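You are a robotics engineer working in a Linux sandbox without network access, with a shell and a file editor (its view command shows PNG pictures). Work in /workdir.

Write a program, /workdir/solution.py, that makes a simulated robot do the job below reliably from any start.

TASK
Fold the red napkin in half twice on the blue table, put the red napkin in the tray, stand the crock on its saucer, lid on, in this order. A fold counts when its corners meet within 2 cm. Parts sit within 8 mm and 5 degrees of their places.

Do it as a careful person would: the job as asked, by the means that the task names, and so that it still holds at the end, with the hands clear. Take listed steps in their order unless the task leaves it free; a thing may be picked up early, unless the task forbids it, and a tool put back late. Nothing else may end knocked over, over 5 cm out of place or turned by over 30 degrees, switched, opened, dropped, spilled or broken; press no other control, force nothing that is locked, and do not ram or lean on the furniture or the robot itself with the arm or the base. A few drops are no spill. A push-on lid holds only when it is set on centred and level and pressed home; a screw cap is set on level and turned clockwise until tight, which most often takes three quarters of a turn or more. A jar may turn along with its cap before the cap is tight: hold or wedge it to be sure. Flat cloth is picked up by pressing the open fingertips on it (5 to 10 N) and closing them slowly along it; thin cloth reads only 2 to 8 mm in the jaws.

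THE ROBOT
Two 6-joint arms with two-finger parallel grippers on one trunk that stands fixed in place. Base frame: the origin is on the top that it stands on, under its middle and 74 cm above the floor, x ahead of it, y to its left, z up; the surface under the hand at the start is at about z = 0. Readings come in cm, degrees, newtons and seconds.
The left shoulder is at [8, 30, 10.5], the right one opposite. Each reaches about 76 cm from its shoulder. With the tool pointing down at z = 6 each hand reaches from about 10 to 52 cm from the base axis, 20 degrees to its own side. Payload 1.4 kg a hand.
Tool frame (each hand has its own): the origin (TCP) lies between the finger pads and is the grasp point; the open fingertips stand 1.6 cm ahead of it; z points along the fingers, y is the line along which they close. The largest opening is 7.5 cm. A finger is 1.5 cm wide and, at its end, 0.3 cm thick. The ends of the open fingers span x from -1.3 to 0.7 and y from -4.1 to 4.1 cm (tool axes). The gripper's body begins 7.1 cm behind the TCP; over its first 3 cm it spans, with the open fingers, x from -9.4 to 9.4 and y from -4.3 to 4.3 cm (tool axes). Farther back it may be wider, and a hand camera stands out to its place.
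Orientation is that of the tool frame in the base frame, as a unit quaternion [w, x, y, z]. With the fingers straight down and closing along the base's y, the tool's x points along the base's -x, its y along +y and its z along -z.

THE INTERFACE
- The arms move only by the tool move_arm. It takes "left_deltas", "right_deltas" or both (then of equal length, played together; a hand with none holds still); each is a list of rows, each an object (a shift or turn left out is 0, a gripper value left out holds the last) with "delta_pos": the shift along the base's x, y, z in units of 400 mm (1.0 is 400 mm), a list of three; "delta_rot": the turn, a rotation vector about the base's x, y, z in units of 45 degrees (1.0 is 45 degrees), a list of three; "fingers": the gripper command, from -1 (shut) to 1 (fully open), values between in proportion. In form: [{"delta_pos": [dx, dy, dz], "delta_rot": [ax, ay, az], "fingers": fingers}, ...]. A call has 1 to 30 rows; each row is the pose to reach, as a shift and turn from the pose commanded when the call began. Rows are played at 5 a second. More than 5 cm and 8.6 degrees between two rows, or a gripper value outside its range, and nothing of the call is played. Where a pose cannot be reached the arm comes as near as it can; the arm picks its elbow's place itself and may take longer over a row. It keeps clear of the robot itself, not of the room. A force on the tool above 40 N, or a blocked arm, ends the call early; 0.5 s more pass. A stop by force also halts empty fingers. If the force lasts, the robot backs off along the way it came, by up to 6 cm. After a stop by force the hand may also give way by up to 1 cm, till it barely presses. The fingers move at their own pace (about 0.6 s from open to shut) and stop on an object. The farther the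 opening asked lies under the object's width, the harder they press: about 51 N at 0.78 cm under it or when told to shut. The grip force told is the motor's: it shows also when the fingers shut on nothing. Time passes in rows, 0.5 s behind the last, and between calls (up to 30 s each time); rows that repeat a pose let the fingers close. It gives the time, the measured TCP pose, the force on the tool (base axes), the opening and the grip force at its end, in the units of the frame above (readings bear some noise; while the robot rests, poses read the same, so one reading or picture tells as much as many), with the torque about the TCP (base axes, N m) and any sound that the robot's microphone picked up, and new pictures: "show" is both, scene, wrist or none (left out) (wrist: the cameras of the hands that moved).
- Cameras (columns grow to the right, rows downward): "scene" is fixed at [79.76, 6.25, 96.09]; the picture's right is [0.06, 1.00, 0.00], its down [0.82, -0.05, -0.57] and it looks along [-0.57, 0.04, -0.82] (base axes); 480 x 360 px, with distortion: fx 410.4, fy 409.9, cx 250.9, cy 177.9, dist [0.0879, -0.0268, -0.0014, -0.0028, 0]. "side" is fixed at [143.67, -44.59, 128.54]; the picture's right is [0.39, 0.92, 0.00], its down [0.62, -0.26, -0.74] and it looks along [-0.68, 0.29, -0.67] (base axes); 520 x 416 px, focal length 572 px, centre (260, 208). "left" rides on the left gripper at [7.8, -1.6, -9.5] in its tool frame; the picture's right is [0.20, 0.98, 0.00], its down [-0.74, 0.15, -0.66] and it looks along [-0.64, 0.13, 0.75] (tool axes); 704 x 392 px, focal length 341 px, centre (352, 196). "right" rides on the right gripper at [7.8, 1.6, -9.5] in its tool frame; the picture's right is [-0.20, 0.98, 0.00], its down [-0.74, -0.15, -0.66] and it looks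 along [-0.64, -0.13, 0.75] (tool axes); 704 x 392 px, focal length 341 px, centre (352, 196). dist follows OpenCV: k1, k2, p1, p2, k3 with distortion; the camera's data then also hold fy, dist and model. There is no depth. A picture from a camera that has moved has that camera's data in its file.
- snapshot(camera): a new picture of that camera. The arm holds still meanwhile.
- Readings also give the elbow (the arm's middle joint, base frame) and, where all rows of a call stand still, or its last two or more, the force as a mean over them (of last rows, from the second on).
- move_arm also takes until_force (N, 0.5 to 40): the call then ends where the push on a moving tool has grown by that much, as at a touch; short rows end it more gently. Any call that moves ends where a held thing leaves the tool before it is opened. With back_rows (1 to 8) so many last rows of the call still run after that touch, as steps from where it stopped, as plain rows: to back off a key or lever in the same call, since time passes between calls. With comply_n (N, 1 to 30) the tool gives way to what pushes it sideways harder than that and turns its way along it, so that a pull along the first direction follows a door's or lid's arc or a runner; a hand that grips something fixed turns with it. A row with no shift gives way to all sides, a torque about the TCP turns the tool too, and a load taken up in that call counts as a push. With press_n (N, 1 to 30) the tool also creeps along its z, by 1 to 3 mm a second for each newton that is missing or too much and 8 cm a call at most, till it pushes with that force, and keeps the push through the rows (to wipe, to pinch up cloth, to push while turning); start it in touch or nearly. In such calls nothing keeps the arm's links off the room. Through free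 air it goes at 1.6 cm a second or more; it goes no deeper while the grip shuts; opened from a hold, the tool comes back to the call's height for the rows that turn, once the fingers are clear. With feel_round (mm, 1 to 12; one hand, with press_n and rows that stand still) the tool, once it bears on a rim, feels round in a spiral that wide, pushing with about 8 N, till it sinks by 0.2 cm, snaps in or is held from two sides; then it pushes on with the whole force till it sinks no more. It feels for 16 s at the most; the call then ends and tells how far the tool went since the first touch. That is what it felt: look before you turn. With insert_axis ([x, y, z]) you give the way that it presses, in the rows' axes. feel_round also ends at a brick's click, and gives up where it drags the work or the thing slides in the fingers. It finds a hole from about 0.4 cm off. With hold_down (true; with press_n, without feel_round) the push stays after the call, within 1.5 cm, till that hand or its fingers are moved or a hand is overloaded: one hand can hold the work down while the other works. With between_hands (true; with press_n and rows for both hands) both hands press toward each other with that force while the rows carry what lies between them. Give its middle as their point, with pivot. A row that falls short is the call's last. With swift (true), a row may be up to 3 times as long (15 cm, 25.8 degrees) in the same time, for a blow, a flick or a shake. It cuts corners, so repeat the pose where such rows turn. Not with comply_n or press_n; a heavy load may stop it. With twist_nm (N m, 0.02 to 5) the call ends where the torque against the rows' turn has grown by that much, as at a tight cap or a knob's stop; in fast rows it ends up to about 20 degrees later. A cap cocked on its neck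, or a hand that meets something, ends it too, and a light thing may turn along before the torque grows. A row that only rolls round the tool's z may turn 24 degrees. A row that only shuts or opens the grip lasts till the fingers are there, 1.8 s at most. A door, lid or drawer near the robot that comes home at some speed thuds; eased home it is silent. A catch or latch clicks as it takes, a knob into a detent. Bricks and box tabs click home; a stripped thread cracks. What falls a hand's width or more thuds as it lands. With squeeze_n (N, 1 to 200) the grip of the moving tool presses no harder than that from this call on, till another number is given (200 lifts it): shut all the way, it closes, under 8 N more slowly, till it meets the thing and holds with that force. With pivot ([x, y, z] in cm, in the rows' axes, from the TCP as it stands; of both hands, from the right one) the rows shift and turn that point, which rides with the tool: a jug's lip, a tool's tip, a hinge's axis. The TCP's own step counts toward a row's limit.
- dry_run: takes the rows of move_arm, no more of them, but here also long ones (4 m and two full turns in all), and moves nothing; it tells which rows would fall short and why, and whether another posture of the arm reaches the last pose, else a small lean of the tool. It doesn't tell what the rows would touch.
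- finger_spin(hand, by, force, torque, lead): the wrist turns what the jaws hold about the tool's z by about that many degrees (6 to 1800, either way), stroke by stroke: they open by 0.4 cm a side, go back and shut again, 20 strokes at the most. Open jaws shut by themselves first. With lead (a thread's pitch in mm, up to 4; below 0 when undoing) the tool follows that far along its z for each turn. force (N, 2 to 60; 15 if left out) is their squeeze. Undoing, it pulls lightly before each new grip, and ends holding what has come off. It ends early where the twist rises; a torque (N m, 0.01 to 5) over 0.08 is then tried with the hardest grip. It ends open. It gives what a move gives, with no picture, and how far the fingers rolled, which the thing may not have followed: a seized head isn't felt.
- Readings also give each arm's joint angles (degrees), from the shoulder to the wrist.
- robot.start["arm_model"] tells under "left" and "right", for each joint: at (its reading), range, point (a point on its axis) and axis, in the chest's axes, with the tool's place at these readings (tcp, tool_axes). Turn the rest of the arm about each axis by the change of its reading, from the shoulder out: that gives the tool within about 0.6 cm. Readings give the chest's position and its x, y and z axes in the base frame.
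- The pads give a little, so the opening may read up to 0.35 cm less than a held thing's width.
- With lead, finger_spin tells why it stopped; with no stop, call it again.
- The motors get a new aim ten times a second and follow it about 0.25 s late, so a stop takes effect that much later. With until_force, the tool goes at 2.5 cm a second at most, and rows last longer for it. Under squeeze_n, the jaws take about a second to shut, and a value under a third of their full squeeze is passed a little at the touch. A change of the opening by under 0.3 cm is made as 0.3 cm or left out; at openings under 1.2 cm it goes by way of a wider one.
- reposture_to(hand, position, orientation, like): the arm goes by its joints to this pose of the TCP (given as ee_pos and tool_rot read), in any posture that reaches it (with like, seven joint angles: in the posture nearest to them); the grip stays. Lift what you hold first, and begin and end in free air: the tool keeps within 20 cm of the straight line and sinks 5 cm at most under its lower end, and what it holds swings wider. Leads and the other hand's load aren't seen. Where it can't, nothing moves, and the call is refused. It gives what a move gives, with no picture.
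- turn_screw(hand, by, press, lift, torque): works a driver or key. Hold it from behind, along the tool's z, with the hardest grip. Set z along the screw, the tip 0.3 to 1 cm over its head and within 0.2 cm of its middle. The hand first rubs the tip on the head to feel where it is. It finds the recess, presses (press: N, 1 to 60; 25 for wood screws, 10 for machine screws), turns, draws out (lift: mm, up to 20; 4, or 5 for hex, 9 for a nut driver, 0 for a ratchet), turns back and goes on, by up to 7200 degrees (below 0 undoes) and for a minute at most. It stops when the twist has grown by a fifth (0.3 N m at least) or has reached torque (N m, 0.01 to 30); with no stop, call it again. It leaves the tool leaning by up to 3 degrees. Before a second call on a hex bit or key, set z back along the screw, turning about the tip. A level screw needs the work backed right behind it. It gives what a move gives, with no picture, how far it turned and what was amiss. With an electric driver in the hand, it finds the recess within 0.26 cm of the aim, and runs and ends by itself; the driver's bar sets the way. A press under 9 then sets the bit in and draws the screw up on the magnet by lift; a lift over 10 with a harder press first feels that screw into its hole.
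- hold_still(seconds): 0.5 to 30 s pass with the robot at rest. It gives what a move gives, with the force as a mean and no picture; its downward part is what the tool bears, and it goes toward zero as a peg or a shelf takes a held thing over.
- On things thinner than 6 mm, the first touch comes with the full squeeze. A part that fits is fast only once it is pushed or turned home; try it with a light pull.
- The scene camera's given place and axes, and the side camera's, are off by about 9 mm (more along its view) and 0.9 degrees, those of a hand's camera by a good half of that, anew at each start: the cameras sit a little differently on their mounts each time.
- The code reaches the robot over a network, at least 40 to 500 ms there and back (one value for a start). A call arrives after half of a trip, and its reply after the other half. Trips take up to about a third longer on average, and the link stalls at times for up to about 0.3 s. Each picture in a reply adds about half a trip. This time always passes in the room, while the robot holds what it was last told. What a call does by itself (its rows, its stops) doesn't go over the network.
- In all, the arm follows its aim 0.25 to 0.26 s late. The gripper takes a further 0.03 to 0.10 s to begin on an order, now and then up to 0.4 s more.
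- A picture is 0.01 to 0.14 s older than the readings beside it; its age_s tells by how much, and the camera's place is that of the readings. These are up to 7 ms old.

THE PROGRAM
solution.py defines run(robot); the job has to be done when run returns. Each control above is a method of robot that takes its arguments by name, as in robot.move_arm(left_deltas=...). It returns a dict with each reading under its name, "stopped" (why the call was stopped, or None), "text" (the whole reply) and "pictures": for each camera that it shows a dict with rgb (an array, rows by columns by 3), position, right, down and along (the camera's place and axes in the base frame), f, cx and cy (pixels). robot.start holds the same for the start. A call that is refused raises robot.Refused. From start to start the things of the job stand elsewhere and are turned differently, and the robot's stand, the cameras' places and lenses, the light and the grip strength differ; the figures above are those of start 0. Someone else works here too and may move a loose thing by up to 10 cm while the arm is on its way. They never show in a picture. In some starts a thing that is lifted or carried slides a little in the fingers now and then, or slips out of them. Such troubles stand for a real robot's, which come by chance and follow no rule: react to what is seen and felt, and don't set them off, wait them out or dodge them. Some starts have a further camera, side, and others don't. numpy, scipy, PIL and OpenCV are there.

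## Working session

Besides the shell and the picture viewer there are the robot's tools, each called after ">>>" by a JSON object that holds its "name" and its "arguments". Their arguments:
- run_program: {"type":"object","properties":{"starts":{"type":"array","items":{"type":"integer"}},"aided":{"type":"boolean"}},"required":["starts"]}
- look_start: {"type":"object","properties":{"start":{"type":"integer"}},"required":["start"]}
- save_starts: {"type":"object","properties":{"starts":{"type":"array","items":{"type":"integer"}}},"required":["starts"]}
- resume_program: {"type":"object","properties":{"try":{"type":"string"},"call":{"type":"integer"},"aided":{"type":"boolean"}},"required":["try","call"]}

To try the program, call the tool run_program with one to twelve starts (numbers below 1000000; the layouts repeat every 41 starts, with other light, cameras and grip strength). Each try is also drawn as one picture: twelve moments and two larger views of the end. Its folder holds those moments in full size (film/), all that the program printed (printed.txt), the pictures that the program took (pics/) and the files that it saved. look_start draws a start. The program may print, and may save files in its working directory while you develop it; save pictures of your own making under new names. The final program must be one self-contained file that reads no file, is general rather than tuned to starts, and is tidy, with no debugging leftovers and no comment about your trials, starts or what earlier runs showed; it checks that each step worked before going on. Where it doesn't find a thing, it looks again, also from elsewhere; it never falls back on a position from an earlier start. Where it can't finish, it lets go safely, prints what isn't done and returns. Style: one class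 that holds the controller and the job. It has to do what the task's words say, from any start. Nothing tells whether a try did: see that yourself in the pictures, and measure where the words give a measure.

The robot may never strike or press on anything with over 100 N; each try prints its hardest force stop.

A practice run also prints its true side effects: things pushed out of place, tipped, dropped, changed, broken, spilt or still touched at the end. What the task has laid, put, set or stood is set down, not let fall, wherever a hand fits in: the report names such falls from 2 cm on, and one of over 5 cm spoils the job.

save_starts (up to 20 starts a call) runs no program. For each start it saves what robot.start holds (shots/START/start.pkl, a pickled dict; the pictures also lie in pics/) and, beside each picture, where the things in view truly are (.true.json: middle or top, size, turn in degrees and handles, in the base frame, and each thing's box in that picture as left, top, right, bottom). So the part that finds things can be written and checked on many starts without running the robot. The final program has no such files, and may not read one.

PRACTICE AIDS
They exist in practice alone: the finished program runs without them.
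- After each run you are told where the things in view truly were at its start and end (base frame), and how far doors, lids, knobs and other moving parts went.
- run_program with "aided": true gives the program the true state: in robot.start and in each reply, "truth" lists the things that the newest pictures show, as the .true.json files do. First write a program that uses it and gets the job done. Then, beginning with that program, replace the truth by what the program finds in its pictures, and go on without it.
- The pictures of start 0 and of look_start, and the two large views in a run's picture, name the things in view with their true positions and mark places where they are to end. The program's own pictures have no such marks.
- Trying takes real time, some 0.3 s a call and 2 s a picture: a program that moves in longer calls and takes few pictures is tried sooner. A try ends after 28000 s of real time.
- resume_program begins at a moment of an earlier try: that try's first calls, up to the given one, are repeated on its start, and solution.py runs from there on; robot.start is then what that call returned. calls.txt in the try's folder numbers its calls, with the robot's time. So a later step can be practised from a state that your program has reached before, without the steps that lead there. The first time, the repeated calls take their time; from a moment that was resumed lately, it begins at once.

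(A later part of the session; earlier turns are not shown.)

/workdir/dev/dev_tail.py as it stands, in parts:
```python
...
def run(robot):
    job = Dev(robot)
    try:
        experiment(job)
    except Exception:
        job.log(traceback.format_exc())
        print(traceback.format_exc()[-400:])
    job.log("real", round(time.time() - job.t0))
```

>>> {"name": "run_program", "arguments": {"starts": [0,1,2,3,4,5,11,13,18,21,22,34], "aided": true}}

```text
start 0: the program ran to its end; ended at 83 s after 53 calls; force stops 0; side effects: tray napkin is still touched; picture: runs/010_start0/film.png
truly, at the start (base frame, cm): red napkin middle [37.9, 9.1, 2.0], its own corners [[44.2, 6.7, 0.1], [40.2, 15.4, 0.1], [29.0, 13.9, 0.2], [40.5, 4.3, 2.8]], 18% lying open; blue table top [19.5, 10.0, 0.0], turned 90.0 degrees; tray tray top [38.0, 45.0, 0.6], turned 90.0 degrees; saucer middle [38.6, -16.1, 0.8], turned 8.0 degrees; soup crock middle [27.6, -35.5, 3.3], turned 54.0 degrees; crock lid middle [14.9, -9.9, 2.0], turned -35.0 degrees; tray middle [38.0, 45.0, 1.1], turned 90.0 degrees
truly, at the end (base frame, cm): red napkin middle [30.0, 24.0, 9.9], its own corners [[33.1, 21.2, 14.2], [33.8, 27.6, 11.0], [26.4, 24.9, 0.1], [32.4, 14.1, 0.1]], 14% lying open; blue table top [19.5, 10.0, 0.0], turned 90.0 degrees; tray tray top [38.0, 45.0, 0.6], turned 90.0 degrees; saucer middle [38.6, -16.1, 0.8], turned 8.0 degrees; soup crock middle [27.6, -35.5, 3.3], turned 54.0 degrees; crock lid middle [14.9, -9.9, 2.0], turned -35.0 degrees; tray middle [38.0, 45.0, 1.1], turned 90.0 degrees
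Traceback (most recent call last):
  File "solution.py", line 902, in run
    experiment(job)
    ~~~~~~~~~~^^^^^
  File "solution.py", line 959, in experiment
    take(F, shape, c[(c @ way).argmax()], "tip")
    ~~~~^^^^^^^^^^^^^^^^^^^^^^^^^^^^^^^^^^^^^^^^
  File "solution.py", line 945, in take
    raise Unfinished("pinch")
<run_path>.Unfinished: pinch

start 1: the program ran to its end; ended at 74 s after 39 calls; force stops 0; side effects: tray napkin is still touched; picture: runs/010_start1/film.png
truly, at the start (base frame, cm): red napkin middle [27.8, -27.8, 1.6], its own corners [[36.4, -27.3, 1.4], [28.4, -21.0, 0.1], [17.4, -26.3, 0.2], [25.6, -43.5, 0.1]], 28% lying open; blue table top [19.5, -30.0, 0.0], turned 90.0 degrees; tray tray top [38.0, 5.0, 0.6], turned 90.0 degrees; saucer middle [40.2, -73.2, 0.8], turned 6.0 degrees; soup crock middle [24.0, -77.4, 3.3], turned 18.0 degrees; crock lid middle [11.2, -50.1, 2.0], turned 45.0 degrees; tray middle [38.0, 5.0, 1.1], turned 90.0 degrees
truly, at the end (base frame, cm): red napkin middle [32.7, -40.7, 8.7], its own corners [[34.1, -39.4, 5.9], [29.6, -39.3, 11.8], [33.4, -39.2, 0.1], [31.4, -31.0, 0.1]], 14% lying open; blue table top [19.5, -30.0, 0.0], turned 90.0 degrees; tray tray top [38.0, 5.0, 0.6], turned 90.0 degrees; saucer middle [40.2, -73.2, 0.8], turned 6.0 degrees; soup crock middle [24.0, -77.4, 3.3], turned 18.0 degrees; crock lid middle [11.2, -50.1, 2.0], turned 45.0 degrees; tray middle [38.0, 5.0, 1.1], turned 90.0 degrees
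Traceback (most recent call last):
  File "solution.py", line 902, in run
    experiment(job)
    ~~~~~~~~~~^^^^^
  File "solution.py", line 959, in experiment
    take(F, shape, c[(c @ way).argmax()], "tip")
    ~~~~^^^^^^^^^^^^^^^^^^^^^^^^^^^^^^^^^^^^^^^^
  File "solution.py", line 945, in take
    raise Unfinished("pinch")
<run_path>.Unfinished: pinch

start 2: the program ran to its end; ended at 199 s after 109 calls; force stops 0; side effects: none; picture: runs/010_start2/film.png
truly, at the start (base frame, cm): red napkin middle [26.7, 14.2, 2.0], its own corners [[33.9, 12.5, 1.0], [28.5, 19.7, 0.1], [17.6, 17.6, 0.1], [30.0, 8.6, 0.7]], 18% lying open; blue table top [14.5, 10.0, 0.0], turned 90.0 degrees; tray tray top [33.0, 45.0, 0.6], turned 90.0 degrees; saucer middle [38.4, -15.5, 0.8], turned 77.0 degrees; soup crock middle [30.6, -33.6, 3.3], turned 150.0 degrees; crock lid middle [13.8, -12.3, 2.0], turned -91.0 degrees; tray middle [33.0, 45.0, 1.1], turned 90.0 degrees
truly, at the end (base frame, cm): red napkin middle [27.8, 10.4, 0.5], its own corners [[35.8, 8.0, 0.3], [43.1, 24.3, 0.1], [24.8, 23.3, 0.2], [18.4, -2.6, 4.4]], 64% lying open; blue table top [14.5, 10.0, 0.0], turned 90.0 degrees; tray tray top [33.0, 45.0, 0.6], turned 90.0 degrees; saucer middle [38.4, -15.5, 0.8], turned 77.0 degrees; soup crock middle [30.6, -33.6, 3.3], turned 150.0 degrees; crock lid middle [13.8, -12.3, 2.0], turned -91.0 degrees; tray middle [33.0, 45.0, 1.1], turned 90.0 degrees

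start 3: the program ran to its end; ended at 101 s after 57 calls; force stops 0; side effects: tray napkin is still touched; picture: runs/010_start3/film.png
truly, at the start (base frame, cm): red napkin middle [27.0, 7.0, 2.0], its own corners [[31.6, 2.1, 0.3], [31.0, 10.8, 0.1], [20.2, 15.2, 0.1], [25.7, 4.0, 5.0]], 19% lying open; blue table top [14.5, 5.0, 0.0], turned 90.0 degrees; tray tray top [33.0, 40.0, 0.6], turned 90.0 degrees; saucer middle [41.0, -21.2, 0.8], turned -86.0 degrees; soup crock middle [23.4, -40.0, 3.3], turned 66.0 degrees; crock lid middle [20.0, -14.6, 2.0], turned 133.0 degrees; tray middle [33.0, 40.0, 1.1], turned 90.0 degrees
truly, at the end (base frame, cm): red napkin middle [29.4, 2.7, 1.6], its own corners [[39.4, 8.6, 0.1], [35.4, 7.9, 0.1], [37.1, 1.3, 0.1], [19.4, -4.8, 0.3]], 28% lying open; blue table top [14.5, 5.0, 0.0], turned 90.0 degrees; tray tray top [33.0, 40.0, 0.6], turned 90.0 degrees; saucer middle [41.0, -21.2, 0.8], turned -86.0 degrees; soup crock middle [23.4, -40.0, 3.3], turned 66.0 degrees; crock lid middle [20.0, -14.6, 2.0], turned 133.0 degrees; tray middle [33.0, 40.0, 1.1], turned 90.0 degrees
ws, **options)
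                 ~~~~~~~~~~~~~~~~~~~^^^^^^^^^^^^^^^^^^^
  File "solution.py", line 846, in call
    r = getattr(self._r, name)(**kw)
           ~~~~~~~~~~~~^^
Refused: row 1 steps farther than a row can; nothing moved

start 4: the program ran to its end; ended at 77 s after 51 calls; force stops 0; side effects: tray napkin is still touched; picture: runs/010_start4/film.png
truly, at the start (base frame, cm): red napkin middle [28.7, 11.8, 2.1], its own corners [[35.8, 9.0, 0.5], [31.6, 18.2, 0.1], [19.4, 18.0, 0.1], [31.0, 5.0, 1.7]], 19% lying open; blue table top [14.5, 5.0, 0.0], turned 90.0 degrees; tray tray top [33.0, 40.0, 0.6], turned 90.0 degrees; saucer middle [37.5, -37.0, 0.8], turned 54.0 degrees; soup crock middle [18.7, -35.1, 3.3], turned 71.0 degrees; crock lid middle [15.7, -12.4, 2.0], turned 68.0 degrees; tray middle [33.0, 40.0, 1.1], turned 90.0 degrees
truly, at the end (base frame, cm): red napkin middle [31.6, 22.1, 7.3], its own corners [[35.6, 20.4, 2.2], [34.5, 12.1, 0.1], [20.6, 21.4, 0.1], [35.0, 27.1, 14.4]], 19% lying open; blue table top [14.5, 5.0, 0.0], turned 90.0 degrees; tray tray top [33.0, 40.0, 0.6], turned 90.0 degrees; saucer middle [37.5, -37.0, 0.8], turned 54.0 degrees; soup crock middle [18.7, -35.1, 3.3], turned 71.0 degrees; crock lid middle [15.7, -12.4, 2.0], turned 68.0 degrees; tray middle [33.0, 40.0, 1.1], turned 90.0 degrees
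ws, **options)
                 ~~~~~~~~~~~~~~~~~~~^^^^^^^^^^^^^^^^^^^
  File "solution.py", line 846, in call
    r = getattr(self._r, name)(**kw)
           ~~~~~~~~~~~~^^
Refused: row 1 steps farther than a row can; nothing moved

start 5: the program ran to its end; ended at 117 s after 55 calls; force stops 0; side effects: tray napkin is still touched; picture: runs/010_start5/film.png
truly, at the start (base frame, cm): red napkin middle [26.1, 16.1, 2.2], its own corners [[32.9, 12.7, 0.1], [28.5, 21.2, 0.1], [17.0, 20.6, 0.1], [26.4, 9.6, 0.5]], 19% lying open; blue table top [19.5, 15.0, 0.0], turned 90.0 degrees; tray tray top [38.0, 50.0, 0.6], turned 90.0 degrees; saucer middle [46.5, -22.5, 0.8], turned 110.0 degrees; soup crock middle [24.8, -24.3, 3.3], turned 168.0 degrees; crock lid middle [15.5, -9.5, 2.0], turned -3.0 degrees; tray middle [38.0, 50.0, 1.1], turned 90.0 degrees
truly, at the end (base frame, cm): red napkin middle [23.0, 7.6, 1.4], its own corners [[36.6, 9.0, 0.1], [24.3, 2.8, 0.1], [18.3, -0.6, 1.4], [26.4, 6.5, 0.1]], 22% lying open; blue table top [19.5, 15.0, 0.0], turned 90.0 degrees; tray tray top [38.0, 50.0, 0.6], turned 90.0 degrees; saucer middle [46.5, -22.5, 0.8], turned 110.0 degrees; soup crock middle [24.8, -24.3, 3.3], turned 168.0 degrees; crock lid middle [15.5, -9.5, 2.0], turned -3.0 degrees; tray middle [38.0, 50.0, 1.1], turned 90.0 degrees
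Traceback (most recent call last):
  File "solution.py", line 902, in run
    experiment(job)
    ~~~~~~~~~~^^^^^
  File "solution.py", line 976, in experiment
    p = take(N, shape, a + c[np.abs(c @ [-axis[1], axis[0]]).argmax()], f"side{round_}")
                             ~~~~~~~~~~~~~~~~~~~~~~~~~~~~~~~~~~~~~~^^
ValueError: attempt to get argmax of an empty sequence

start 11: the program ran to its end; ended at 192 s after 111 calls; force stops 0; side effects: none; picture: runs/010_start11/film.png
truly, at the start (base frame, cm): red napkin middle [35.2, 2.9, 1.9], its own corners [[43.6, 0.9, 0.2], [38.9, 8.4, 0.1], [27.0, 9.9, 0.1], [36.2, -3.7, 0.1]], 19% lying open; blue table top [19.5, 0.0, 0.0], turned 90.0 degrees; tray tray top [38.0, 35.0, 0.6], turned 90.0 degrees; saucer middle [43.8, -29.4, 0.8], turned 123.0 degrees; soup crock middle [23.9, -35.6, 3.3], turned -11.0 degrees; crock lid middle [13.5, -5.7, 2.0], turned 173.0 degrees; tray middle [38.0, 35.0, 1.1], turned 90.0 degrees
truly, at the end (base frame, cm): red napkin middle [29.4, 1.3, 0.9], its own corners [[17.5, 13.7, 2.2], [40.0, 0.7, 1.3], [37.5, -14.9, 0.1], [34.4, -4.3, 0.1]], 36% lying open; blue table top [19.5, 0.0, 0.0], turned 90.0 degrees; tray tray top [38.0, 35.0, 0.6], turned 90.0 degrees; saucer middle [43.8, -29.4, 0.8], turned 123.0 degrees; soup crock middle [23.9, -35.6, 3.3], turned -11.0 degrees; crock lid middle [13.5, -5.7, 2.0], turned 173.0 degrees; tray middle [38.0, 35.0, 1.1], turned 90.0 degrees

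start 13: the program ran to its end; ended at 156 s after 87 calls; force stops 0; side effects: tray napkin is still touched; picture: runs/010_start13/film.png
truly, at the start (base frame, cm): red napkin middle [33.0, 18.3, 2.1], its own corners [[40.5, 15.8, 0.1], [35.8, 22.6, 0.1], [25.2, 24.5, 0.1], [34.9, 10.7, 0.1]], 19% lying open; blue table top [19.5, 15.0, 0.0], turned 90.0 degrees; tray tray top [38.0, 50.0, 0.6], turned 90.0 degrees; saucer middle [42.8, -11.9, 0.8], turned -134.0 degrees; soup crock middle [22.8, -19.0, 3.3], turned 174.0 degrees; crock lid middle [14.5, 5.0, 2.0], turned 46.0 degrees; tray middle [38.0, 50.0, 1.1], turned 90.0 degrees
truly, at the end (base frame, cm): red napkin middle [31.1, 10.1, 0.8], its own corners [[26.9, 2.8, 0.6], [34.7, 5.1, 0.1], [35.0, 28.3, 0.1], [39.4, 19.1, 0.1]], 40% lying open; blue table top [19.5, 15.0, 0.0], turned 90.0 degrees; tray tray top [38.0, 50.0, 0.6], turned 90.0 degrees; saucer middle [42.8, -11.9, 0.8], turned -134.0 degrees; soup crock middle [22.8, -19.0, 3.3], turned 174.0 degrees; crock lid middle [14.5, 5.0, 2.0], turned 46.0 degrees; tray middle [38.0, 50.0, 1.1], turned 90.0 degrees
ws, **options)
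                 ~~~~~~~~~~~~~~~~~~~^^^^^^^^^^^^^^^^^^^
  File "solution.py", line 846, in call
    r = getattr(self._r, name)(**kw)
           ~~~~~~~~~~~~^^
Refused: row 1 steps farther than a row can; nothing moved

start 18: the program ran to its end; ended at 115 s after 79 calls; force stops 0; side effects: tray napkin is still touched; picture: runs/010_start18/film.png
truly, at the start (base frame, cm): red napkin middle [29.8, -18.9, 2.0], its own corners [[36.7, -19.0, 0.5], [29.6, -12.0, 0.1], [18.5, -20.2, 0.2], [33.0, -24.6, 0.1]], 18% lying open; blue table top [14.5, -25.0, 0.0], turned 90.0 degrees; tray tray top [33.0, 10.0, 0.6], turned 90.0 degrees; saucer middle [36.2, -41.7, 0.8], turned -166.0 degrees; soup crock middle [5.5, -66.3, 3.3], turned -54.0 degrees; crock lid middle [15.0, -49.9, 2.0], turned -106.0 degrees; tray middle [33.0, 10.0, 1.1], turned 90.0 degrees
truly, at the end (base frame, cm): red napkin middle [38.8, -7.9, 3.7], its own corners [[43.9, -17.8, 0.3], [27.5, -5.9, 13.8], [42.7, -5.0, 0.1], [47.9, -8.1, 0.2]], 28% lying open; blue table top [14.5, -25.0, 0.0], turned 90.0 degrees; tray tray top [33.0, 10.0, 0.6], turned 90.0 degrees; saucer middle [36.2, -41.7, 0.8], turned -166.0 degrees; soup crock middle [5.5, -66.3, 3.3], turned -54.0 degrees; crock lid middle [15.0, -49.9, 2.0], turned -106.0 degrees; tray middle [33.0, 10.0, 1.1], turned 90.0 degrees
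ws, **options)
                 ~~~~~~~~~~~~~~~~~~~^^^^^^^^^^^^^^^^^^^
  File "solution.py", line 846, in call
    r = getattr(self._r, name)(**kw)
           ~~~~~~~~~~~~^^
Refused: row 1 steps farther than a row can; nothing moved

start 21: the program ran to its end; ended at 77 s after 53 calls; force stops 0; side effects: tray napkin is still touched; picture: runs/010_start21/film.png
truly, at the start (base frame, cm): red napkin middle [19.9, -4.8, 1.6], its own corners [[28.1, -6.6, 0.1], [23.7, 2.0, 0.1], [10.6, 1.2, 0.1], [14.1, -19.4, 0.1]], 29% lying open; blue table top [14.5, -5.0, 0.0], turned 90.0 degrees; tray tray top [33.0, 30.0, 0.6], turned 90.0 degrees; saucer middle [39.3, -32.7, 0.8], turned -8.0 degrees; soup crock middle [14.2, -44.3, 3.3], turned -106.0 degrees; crock lid middle [21.0, -21.2, 2.0], turned 97.0 degrees; tray middle [33.0, 30.0, 1.1], turned 90.0 degrees
truly, at the end (base frame, cm): red napkin middle [37.2, 12.6, 8.6], its own corners [[35.0, 1.2, 0.1], [31.7, 11.7, 12.0], [39.9, 14.1, 4.6], [36.4, 9.8, 0.3]], 17% lying open; blue table top [14.5, -5.0, 0.0], turned 90.0 degrees; tray tray top [33.0, 30.0, 0.6], turned 90.0 degrees; saucer middle [39.3, -32.7, 0.8], turned -8.0 degrees; soup crock middle [14.2, -44.3, 3.3], turned -106.0 degrees; crock lid middle [21.0, -21.2, 2.0], turned 97.0 degrees; tray middle [33.0, 30.0, 1.1], turned 90.0 degrees
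Traceback (most recent call last):
  File "solution.py", line 902, in run
    experiment(job)
    ~~~~~~~~~~^^^^^
  File "solution.py", line 959, in experiment
    take(F, shape, c[(c @ way).argmax()], "tip")
    ~~~~^^^^^^^^^^^^^^^^^^^^^^^^^^^^^^^^^^^^^^^^
  File "solution.py", line 945, in take
    raise Unfinished("pinch")
<run_path>.Unfinished: pinch

start 22: the program ran to its end; ended at 65 s after 44 calls; force stops 0; side effects: tray napkin is still touched; picture: runs/010_start22/film.png
truly, at the start (base frame, cm): red napkin middle [23.5, 9.1, 2.2], its own corners [[31.4, 7.3, 0.2], [25.5, 14.6, 0.1], [14.1, 13.6, 0.1], [24.4, 2.9, 0.9]], 18% lying open; blue table top [14.5, 5.0, 0.0], turned 90.0 degrees; tray tray top [33.0, 40.0, 0.6], turned 90.0 degrees; saucer middle [41.3, -17.7, 0.8], turned -14.0 degrees; soup crock middle [36.2, -35.7, 3.3], turned -10.0 degrees; crock lid middle [12.6, -13.8, 2.0], turned -51.0 degrees; tray middle [33.0, 40.0, 1.1], turned 90.0 degrees
truly, at the end (base frame, cm): red napkin middle [28.6, 21.6, 6.4], its own corners [[35.4, 16.5, 0.1], [29.5, 12.1, 0.1], [26.4, 12.6, 0.1], [29.2, 27.4, 14.7]], 16% lying open; blue table top [14.5, 5.0, 0.0], turned 90.0 degrees; tray tray top [33.0, 40.0, 0.6], turned 90.0 degrees; saucer middle [41.3, -17.7, 0.8], turned -14.0 degrees; soup crock middle [36.2, -35.7, 3.3], turned -10.0 degrees; crock lid middle [12.6, -13.8, 2.0], turned -51.0 degrees; tray middle [33.0, 40.0, 1.1], turned 90.0 degrees
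ws, **options)
                 ~~~~~~~~~~~~~~~~~~~^^^^^^^^^^^^^^^^^^^
  File "solution.py", line 846, in call
    r = getattr(self._r, name)(**kw)
           ~~~~~~~~~~~~^^
Refused: row 1 steps farther than a row can; nothing moved

start 34: the program ran to its end; ended at 148 s after 78 calls; force stops 0; side effects: tray napkin is still touched; picture: runs/010_start34/film.png
truly, at the start (base frame, cm): red napkin middle [37.4, -6.8, 1.9], its own corners [[44.9, -10.2, 0.3], [40.8, -2.5, 0.1], [28.9, -1.3, 0.1], [25.9, -12.2, 0.1]], 23% lying open; blue table top [19.5, -10.0, 0.0], turned 90.0 degrees; tray tray top [38.0, 25.0, 0.6], turned 90.0 degrees; saucer middle [37.1, -37.0, 0.8], turned -109.0 degrees; soup crock middle [11.3, -47.2, 3.3], turned 111.0 degrees; crock lid middle [16.4, -19.1, 2.0], turned 173.0 degrees; tray middle [38.0, 25.0, 1.1], turned 90.0 degrees
truly, at the end (base frame, cm): red napkin middle [28.3, -5.0, 1.2], its own corners [[38.0, 0.0, 0.8], [29.5, -14.4, 1.5], [36.5, -12.1, 2.0], [28.6, 7.3, 0.8]], 30% lying open; blue table top [19.5, -10.0, 0.0], turned 90.0 degrees; tray tray top [38.0, 25.0, 0.6], turned 90.0 degrees; saucer middle [37.1, -37.0, 0.8], turned -109.0 degrees; soup crock middle [11.3, -47.2, 3.3], turned 111.0 degrees; crock lid middle [16.4, -19.1, 2.0], turned 173.0 degrees; tray middle [38.0, 25.0, 1.1], turned 90.0 degrees
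ws, **options)
                 ~~~~~~~~~~~~~~~~~~~^^^^^^^^^^^^^^^^^^^
  File "solution.py", line 846, in call
    r = getattr(self._r, name)(**kw)
           ~~~~~~~~~~~~^^
Refused: row 1 steps farther than a row can; nothing moved
```

```bash
cd /workdir; sed -i 's/print(traceback.format_exc()\[-400:\])/print("EXC")/' dev/dev_tail.py; for s in 0 1 2 3 4 5 11 13 18 21 22 34; do echo "== $s"; grep -E "zone|TAKE|span|area|!" runs/010_start$s/log.txt | sed -E 's/array//g; s/\{.*\(\[[^]]*\]\), /F/; s/ +/ /g' | grep -v "stops so far" | cut -c1-190; done
```

```text
== 0
[21 30s] zone [35.5 11.5 0. ] -5.0 left pinch 2.0 4 1
[33 50s] TAKE heap 0 [46. 15.25] [44.2 14.27 0.04] left w 0.35 corner 1 at 5.3 F[10.2, -5.0, 8.1])}
[41 65s] ! move_arm ['right hand out of reach, approached as far as the arm can: row 2 (row 2: the arm would meet the other arm; short by 2.3 cm and 2.0 degrees)']
[42 66s] ! move_arm ['right hand out of reach, approached as far as the arm can: row 1 (row 1: the arm would meet the other arm; short by 2.5 cm and 2.0 degrees)']
[43 68s] ! move_arm ['right hand out of reach, approached as far as the arm can: row 1 (row 1: the arm would meet the other arm; short by 2.4 cm and 2.0 degrees)']
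[44 68s] ! move_arm ['right hand out of reach, approached as far as the arm can: row 1 (row 1: the arm would meet the other arm; short by 4.0 cm and 1.0 degrees)']
[46 73s] TAKE tip 0 [28.25 13.75] None right w 0.0 corner 0 at 7.3 F[-0.3, -1.3, 2.0])}
[48 74s] ! move_arm ['right hand out of reach, approached as far as the arm can: row 2 (row 2: the arm would meet the other arm; short by 3.0 cm and 1.0 degrees)']
[49 76s] ! move_arm ['right hand out of reach, approached as far as the arm can: row 1 (row 1: the arm would meet the other arm; short by 1.8 cm and 1.0 degrees)']
[50 76s] ! move_arm ['right hand out of reach, approached as far as the arm can: row 1 (row 1: the arm would meet the other arm; short by 1.8 cm and 1.0 degrees)']
[51 78s] ! move_arm ['right hand out of reach, approached as far as the arm can: row 1 (row 1: the arm would meet the other arm; short by 4.0 cm and 1.0 degrees)']
[53 82s] TAKE tip 1 [28.25 13.75] None right w 0.0 corner 0 at 7.1 F[3.6, 5.8, 3.2])}
== 1
[21 29s] zone [ 33.5 -26.5 0. ] 0.0 right pinch 2.5 5.5 0
[33 61s] TAKE heap 0 [ 34.25 -20.25] [ 32.05 -21.31 0.49] right w 0.38 corner 1 at 3.9 F[4.1, 0.3, 13.0])}
[39 74s] TAKE tip 0 [ 31.25 -31.75] None left w 0.0 corner 1 at 29.0 F[4.1, 0.3, 13.0])}
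[39 74s] TAKE tip 1 [ 31.25 -31.75] None left w 0.0 corner 1 at 29.0 F[4.1, 0.3, 13.0])}
== 2
[21 30s] zone [34. 10.5 0. ] 0.0 left pinch 2.5 5.5 1
[31 50s] TAKE heap 0 [32.75 22.5 ] [30.76 20.29 0.21] left w 0.65 corner 1 at 3.7 F[0.1, 0.3, 11.8])}
[44 77s] TAKE tip 0 [31.75 13. ] [31.54 16.01 0.48] right w 0.17 corner 3 at 2.2 F[5.3, 5.0, 5.5])}
[45 77s] ! move_arm ['the right forearm leant on something, up to 10 N']
[53 93s] area 345.4375 0.38
[58 100s] ! move_arm ['stopped in row 7 (left hand): the held thing left the tool; the commanded pose is now the measured one']
[59 106s] TAKE side0 0 [27.5 15.75] [28.82 14.02 0.49] left w 0.27 corner 2 at 10.4 F[2.6, -1.5, 12.2])}
[61 111s] span 19.748650410372672 18.78265825434984 right w 0.15 corner 3 at 2.6 left w 0.27 corner 2 at 5.2
[70 124s] area 365.125 0.4
[76 142s] TAKE side1 0 [41.25 13.5 ] [38.47 13.57 0.15] left w 0.23 corner 0 at 3.1 F[3.6, -2.1, 10.0])}
[78 147s] span 25.40699067341412 24.413281466082548 right w 0.15 corner 3 at 2.5 left w 0.23 corner 0 at 3.7
[80 147s] ! move_arm ["left hand out of reach, approached as far as the arm can: row 15 (row 15: the arm would meet the robot's body; short by 3.4 cm and 0.0 degrees)"]
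[87 160s] area 765.625 0.81
[94 174s] TAKE side2 0 [45.75 -2.5 ] [44.1 -1.39 0.38] left w 0.21 corner 2 at 3.2 F[5.7, -3.9, 6.7])}
[95 174s] ! move_arm ['right hand out of reach, approached as far as the arm can: row 6 (row 6: the arm would meet the other arm; short by 3.3 cm and 3.0 degrees)']
[96 178s] span 24.193943700865745 17.066165637749414 right w 0.15 corner 3 at 2.3 left w 0.21 corner 2 at 3.3
[98 178s] ! move_arm ["left hand out of reach, approached as far as the arm can: row 19 (row 19: the arm would meet the robot's body; short by 2.6 cm and 0.0 degrees)"]
[109 199s] END area 647.9375 0.64
== 3
[21 31s] zone [33.5 8. 0. ] -5.0 left pinch 2.0 4 0
[30 47s] ! move_arm ['stopped in row 4 (left hand): the held thing left the tool; the commanded pose is now the measured one']
[31 51s] TAKE heap 0 [35.75 12. ] [33.71 11.24 0.62] left w 0.19 corner 1 at 4.4 F[2.6, -1.1, 10.8])}
[43 78s] TAKE tip 0 [30.75 3.5 ] [30.9 5.72 0.29] right w 0.19 corner 3 at 1.2 F[7.1, 7.6, 8.3])}
[52 95s] area 261.0625 0.28
[54 98s] ! move_arm ['left hand out of reach, approached as far as the arm can: row 1 (row 1: the arm would meet the other arm; short by 2.3 cm and 0.0 degrees)']
[55 99s] ! move_arm ['left hand out of reach, approached as far as the arm can: row 1 (row 1: the arm would meet the other arm; short by 2.0 cm and 2.0 degrees)']
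[56 100s] ! move_arm ['left hand out of reach, approached as far as the arm can: row 1 (row 1: the arm would meet the other arm; short by 1.9 cm and 2.0 degrees)']
== 4
[21 26s] zone [33. 8. 0.] -9.999999999999998 left pinch 3 4 1
[33 51s] TAKE heap 0 [23.25 3. ] [24.92 5.67 -0.01] left w 0.26 corner 3 at 4.9 F[1.1, -1.9, 8.5])}
[41 66s] ! move_arm ['right hand out of reach, approached as far as the arm can: row 2 (row 2: the arm would meet the other arm; short by 2.8 cm and 0.0 degrees)']
[42 67s] ! move_arm ['right hand out of reach, approached as far as the arm can: row 1 (row 1: the arm would meet the other arm; short by 2.7 cm and 2.0 degrees)']
[43 68s] ! move_arm ['right hand out of reach, approached as far as the arm can: row 1 (row 1: the arm would meet the other arm; short by 2.8 cm and 2.0 degrees)']
[44 69s] ! move_arm ['right hand out of reach, approached as far as the arm can: row 1 (row 1: the arm would meet the other arm; short by 4.5 cm and 1.0 degrees)']
[46 72s] ! move_arm ['the right forearm leant on something, up to 7 N']
[46 73s] TAKE tip 0 [34.75 12.75] None right w 0.0 corner 3 at 11.5 F[1.4, -0.3, 2.6])}
[48 74s] ! move_arm ['right hand out of reach, approached as far as the arm can: row 1 (row 1: the arm would meet the other arm; short by 2.0 cm and 0.0 degrees)', 'the right forearm leant o
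[49 75s] ! move_arm ['right hand out of reach, approached as far as the arm can: row 1 (row 1: the arm would meet the other arm; short by 1.6 cm and 1.0 degrees)']
[50 76s] ! move_arm ['right hand out of reach, approached as far as the arm can: row 1 (row 1: the arm would meet the other arm; short by 1.5 cm and 1.0 degrees)']
== 5
[21 35s] zone [34.5 12. 0. ] -9.999999999999998 left pinch 2.5 5.5 1
[32 58s] ! move_arm ['stopped in row 4 (left hand): the held thing left the tool; the commanded pose is now the measured one']
[33 63s] TAKE heap 0 [21.25 6.25] [21.93 8.81 0.15] left w 0.26 corner 3 at 2.8 F[-1.7, -0.9, 12.8])}
[41 82s] ! move_arm ['right hand out of reach, approached as far as the arm can: row 3 (row 3: the arm would meet the other arm; short by 0.9 cm and 1.0 degrees)']
[42 83s] ! move_arm ['right hand out of reach, approached as far as the arm can: row 1 (row 1: the arm would meet the other arm; short by 0.8 cm and 2.0 degrees)']
[43 85s] ! move_arm ['right hand out of reach, approached as far as the arm can: row 1 (row 1: the arm would meet the other arm; short by 0.8 cm and 2.0 degrees)']
[46 96s] ! move_arm ['right hand out of reach, approached as far as the arm can: row 1 (row 1: the arm would meet the other arm; short by 0.3 cm and 0.0 degrees)']
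[46 98s] TAKE tip 0 [25. 12.75] [25.84 15.22 0.71] right w 0.35 corner 2 at 1.2 F[5.2, 7.9, 10.8])}
[55 116s] area 220.6875 0.22
== 11
[21 24s] zone [38. -1.5 0. ] 0.0 right pinch 1.5 5.5 0
[33 50s] TAKE heap 0 [25.5 9.75] [27.04 8.95 0.4 ] right w 0.18 corner 2 at 0.8 F[4.5, 10.6, 9.9])}
[48 81s] TAKE tip 0 [39.5 12.75] [39.1 10.68 -0.09] left w 0.18 corner 0 at 1.3 F[5.0, -1.8, 7.5])}
[57 96s] area 268.6875 0.29
[63 109s] TAKE side0 0 [47.75 6. ] [47.2 5.18 0.73] right w 0.22 corner 2 at 7.9 F[-2.6, -2.5, 3.2])}
[65 117s] span 24.375082499816326 23.627245907879093 left w 0.18 corner 0 at 1.7 right w 0.22 corner 2 at 8.4
[73 126s] ! move_arm ['right hand out of reach, approached as far as the arm can: row 14 (row 14: the arm would meet the other arm; short by 0.5 cm and 8.0 degrees)']
[74 130s] area 363.5 0.38
[81 142s] TAKE side1 0 [42.75 -1.5 ] [41.43 -1.18 0.21] right w 0.21 corner 1 at 3.7 F[3.2, 3.0, 5.5])}
[83 147s] span 22.20826224784753 21.815282753385308 left w 0.18 corner 0 at 1.7 right w 0.21 corner 1 at 3.5
[91 155s] ! move_arm ['right hand out of reach, approached as far as the arm can: row 10 (row 10: the arm would meet the other arm; short by 0.8 cm and 13.0 degrees)']
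[92 159s] area 550.25 0.57
[98 172s] TAKE side2 0 [40.75 1. ] [39.11 1.21 0.16] right w 0.22 corner 3 at 10.8 F[5.8, 6.3, 9.6])}
[100 178s] span 18.74519724078833 17.901101566347894 left w 0.18 corner 0 at 1.7 right w 0.22 corner 3 at 4.7
[111 192s] END area 352.5 0.36
== 13
[21 25s] zone [39. 14. 0.] 0.0 left pinch 2.0 4 0
[37 51s] ! move_arm ['stopped in row 2 (left hand): the held thing left the tool; the commanded pose is now the measured one']
[37 52s] TAKE heap 0 [25.5 24. ] None left w 0.0 corner 2 at 4.4 F[1.1, 1.6, 12.2])}
[43 67s] TAKE heap 1 [25.5 24. ] [29.08 21.92 0.07] left w 0.27 corner 2 at 5.5 F[-0.4, 0.0, 13.3])}
[56 96s] TAKE tip 0 [31.75 9.5 ] [32.2 11.9 0.62] right w 0.87 corner 0 at 3.4 F[-0.4, 1.1, 5.4])}
[65 114s] area 202.0 0.24
[71 133s] TAKE side0 0 [39. 15.] [38.92 12.61 0.12] left w 0.19 corner 2 at 4.7 F[5.2, -3.2, 9.4])}
[73 139s] span 18.48364049453104 17.542266042386363 right w 0.19 corner 0 at 3.0 left w 0.19 corner 2 at 8.8
[82 151s] area 419.625 0.4
[83 151s] ! move_arm ['left hand out of reach, approached as far as the arm can: row 1 (row 1: the arm would meet the other arm; short by 2.4 cm and 2.0 degrees)']
[84 153s] ! move_arm ['left hand out of reach, approached as far as the arm can: row 1 (row 1: the arm would meet the other arm; short by 2.7 cm and 2.0 degrees)']
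[85 154s] ! move_arm ['left hand out of reach, approached as far as the arm can: row 1 (row 1: the arm would meet the other arm; short by 1.7 cm and 3.0 degrees)']
[86 154s] ! move_arm ['left hand out of reach, approached as far as the arm can: row 1 (row 1: the arm would meet the other arm; short by 1.5 cm and 2.0 degrees)']
== 18
[21 22s] zone [ 36.5 -18.5 0. ] 0.0 right pinch 1.5 5.5 0
[33 46s] TAKE heap 0 [ 27. -29.25] [ 27.69 -27.37 0.19] right w 0.18 corner 3 at 6.1 F[3.1, 0.3, 12.6])}
[48 74s] TAKE tip 0 [ 36.25 -13.5 ] [ 36.94 -15.83 0.91] left w 0.18 corner 1 at 1.9 F[-1.7, 2.6, 6.0])}
[57 88s] area 292.6875 0.31
[63 99s] TAKE side0 0 [43.5 -7.5] [42.25 -8.78 0.13] right w 0.18 corner 3 at 7.6 F[4.5, 1.5, 7.0])}
[64 99s] ! move_arm ['left hand out of reach, approached as far as the arm can: row 6 (row 6: the arm would meet the other arm; short by 1.0 cm and 1.0 degrees)']
[65 102s] span 19.874905160701914 17.751574881143664 left w 0.18 corner 1 at 1.9 right w 0.18 corner 3 at 12.0
[67 102s] ! move_arm ['left hand out of reach, approached as far as the arm can: row 1 (row 1: the arm would meet the other arm; short by 1.8 cm and 0.0 degrees)']
[69 104s] ! move_arm ['right hand out of reach, approached as far as the arm can: row 1 (row 1: joint 4 at its end (1 is at the shoulder); short by 1.9 cm and 1.0 degrees)']
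[73 108s] ! move_arm ['right hand out of reach, approached as far as the arm can: row 3 (row 3: joint 4 at its end (1 is at the shoulder); short by 1.0 cm and 3.0 degrees)']
[74 110s] area 346.125 0.28
[75 110s] ! move_arm ['right hand out of reach, approached as far as the arm can: row 11 (row 11: the arm would meet the other arm; short by 2.3 cm and 12.0 degrees)']
[76 113s] ! move_arm ['right hand out of reach, approached as far as the arm can: row 1 (row 1: the arm would meet the other arm; short by 3.0 cm and 6.0 degrees)']
[77 114s] ! move_arm ['right hand out of reach, approached as far as the arm can: row 1 (row 1: the arm would meet the other arm; short by 1.6 cm and 4.0 degrees)']
[78 114s] ! move_arm ['right hand out of reach, approached as far as the arm can: row 1 (row 1: the arm would meet the other arm; short by 1.6 cm and 4.0 degrees)']
== 21
[21 26s] zone [35. 0. 0.] -5.0 left pinch 2.0 4 1
[33 46s] TAKE heap 0 [26.5 3.75] [25.72 1.86 0.43] left w 0.17 corner 1 at 3.7 F[0.0, -1.4, 12.0])}
[41 62s] ! move_arm ['right hand out of reach, approached as far as the arm can: row 1 (row 1: the arm would meet the other arm; short by 0.5 cm and 0.0 degrees)']
[42 63s] ! move_arm ['right hand out of reach, approached as far as the arm can: row 1 (row 1: the arm would meet the other arm; short by 2.4 cm and 2.0 degrees)']
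[43 64s] ! move_arm ['right hand out of reach, approached as far as the arm can: row 1 (row 1: the arm would meet the other arm; short by 2.3 cm and 2.0 degrees)']
[44 65s] ! move_arm ['right hand out of reach, approached as far as the arm can: row 1 (row 1: the arm would meet the other arm; short by 4.7 cm and 0.0 degrees)']
[46 69s] TAKE tip 0 [34.75 1.5 ] None right w 0.0 corner 1 at 9.4 F[-1.1, -0.3, 0.7])}
[48 70s] ! move_arm ['right hand out of reach, approached as far as the arm can: row 1 (row 1: the arm would meet the other arm; short by 1.9 cm and 0.0 degrees)']
[49 71s] ! move_arm ['right hand out of reach, approached as far as the arm can: row 1 (row 1: the arm would meet the other arm; short by 2.4 cm and 2.0 degrees)']
[50 72s] ! move_arm ['right hand out of reach, approached as far as the arm can: row 1 (row 1: the arm would meet the other arm; short by 2.4 cm and 2.0 degrees)']
[51 72s] ! move_arm ['right hand out of reach, approached as far as the arm can: row 1 (row 1: the arm would meet the other arm; short by 4.9 cm and 0.0 degrees)']
[53 76s] ! move_arm ['right hand out of reach, approached as far as the arm can: row 2 (row 2: the arm would meet the other arm; short by 0.6 cm and 0.0 degrees)']
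[53 77s] TAKE tip 1 [34.75 1.5 ] None right w 0.0 corner 1 at 9.1 F[1.2, -0.7, 1.6])}
== 22
[21 24s] zone [34. 8.5 0. ] 0.0 left pinch 2.0 4 1
[33 46s] TAKE heap 0 [17.75 0.25] [19.26 1.87 0.11] left w 0.22 corner 3 at 5.0 F[-0.8, -2.1, 10.7])}
[41 62s] ! move_arm ['right hand out of reach, approached as far as the arm can: row 1 (row 1: the arm would meet the other arm; short by 1.1 cm and 0.0 degrees)']
[42 63s] ! move_arm ['right hand out of reach, approached as far as the arm can: row 1 (row 1: the arm would meet the other arm; short by 0.9 cm and 1.0 degrees)']
[43 64s] ! move_arm ['right hand out of reach, approached as far as the arm can: row 1 (row 1: the arm would meet the other arm; short by 0.9 cm and 1.0 degrees)']
== 34
[10 9s] ! move_arm ['right hand out of reach, approached as far as the arm can: row 8 (row 8: joint 4 at its end (1 is at the shoulder); short by 4.4 cm and 14.0 degrees)']
[21 30s] zone [40.5 -6. 0. ] 0.0 right pinch 2.5 5.5 0
[34 61s] TAKE heap 0 [47.75 -2.25] [45.29 -3.16 0.4 ] right w 0.23 corner 1 at 4.0 F[-3.1, -2.4, 5.4])}
[46 86s] TAKE tip 0 [37.75 -4.25] [39.73 -7.26 0.55] left w 0.23 corner 3 at 2.4 F[-2.2, 1.5, 7.1])}
[55 104s] area 232.0 0.26
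[62 122s] TAKE side0 0 [ 36. -12.25] [37.54 -9.75 0.19] right w 0.41 corner 1 at 4.8 F[2.1, 0.3, 7.0])}
[64 128s] span 20.55211246792289 19.44872528018366 left w 0.2 corner 3 at 1.8 right w 0.41 corner 1 at 4.4
[73 143s] area 303.9375 0.3
```

```bash
cd /workdir; cat > tmp/maps.py <<'E'
import sys,glob,cv2,numpy as np
run=sys.argv[1]; rows=[]
S=int(sys.argv[2])
for s in sys.argv[3:]:
    ims=[cv2.resize(cv2.imread(f)[60:420,60:420],(S,S),interpolation=cv2.INTER_AREA) for f in sorted(glob.glob(f'/workdir/runs/{run}_start{s}/map_*.png'))]
    for i,f in zip(ims,sorted(glob.glob(f'/workdir/runs/{run}_start{s}/map_*.png'))): cv2.putText(i,s+':'+f[-7:-4],(3,12),0,.45,(255,255,255))
    rows.append(ims)
n=max(len(r) for r in rows)
cv2.imwrite('/workdir/tmp/m.png',np.vstack([np.hstack(r+[np.zeros((S,S,3),np.uint8)]*(n-len(r))) for r in rows]))
E
python3 tmp/maps.py 010 240 2 11 13 34
```

```text
(no output)
```

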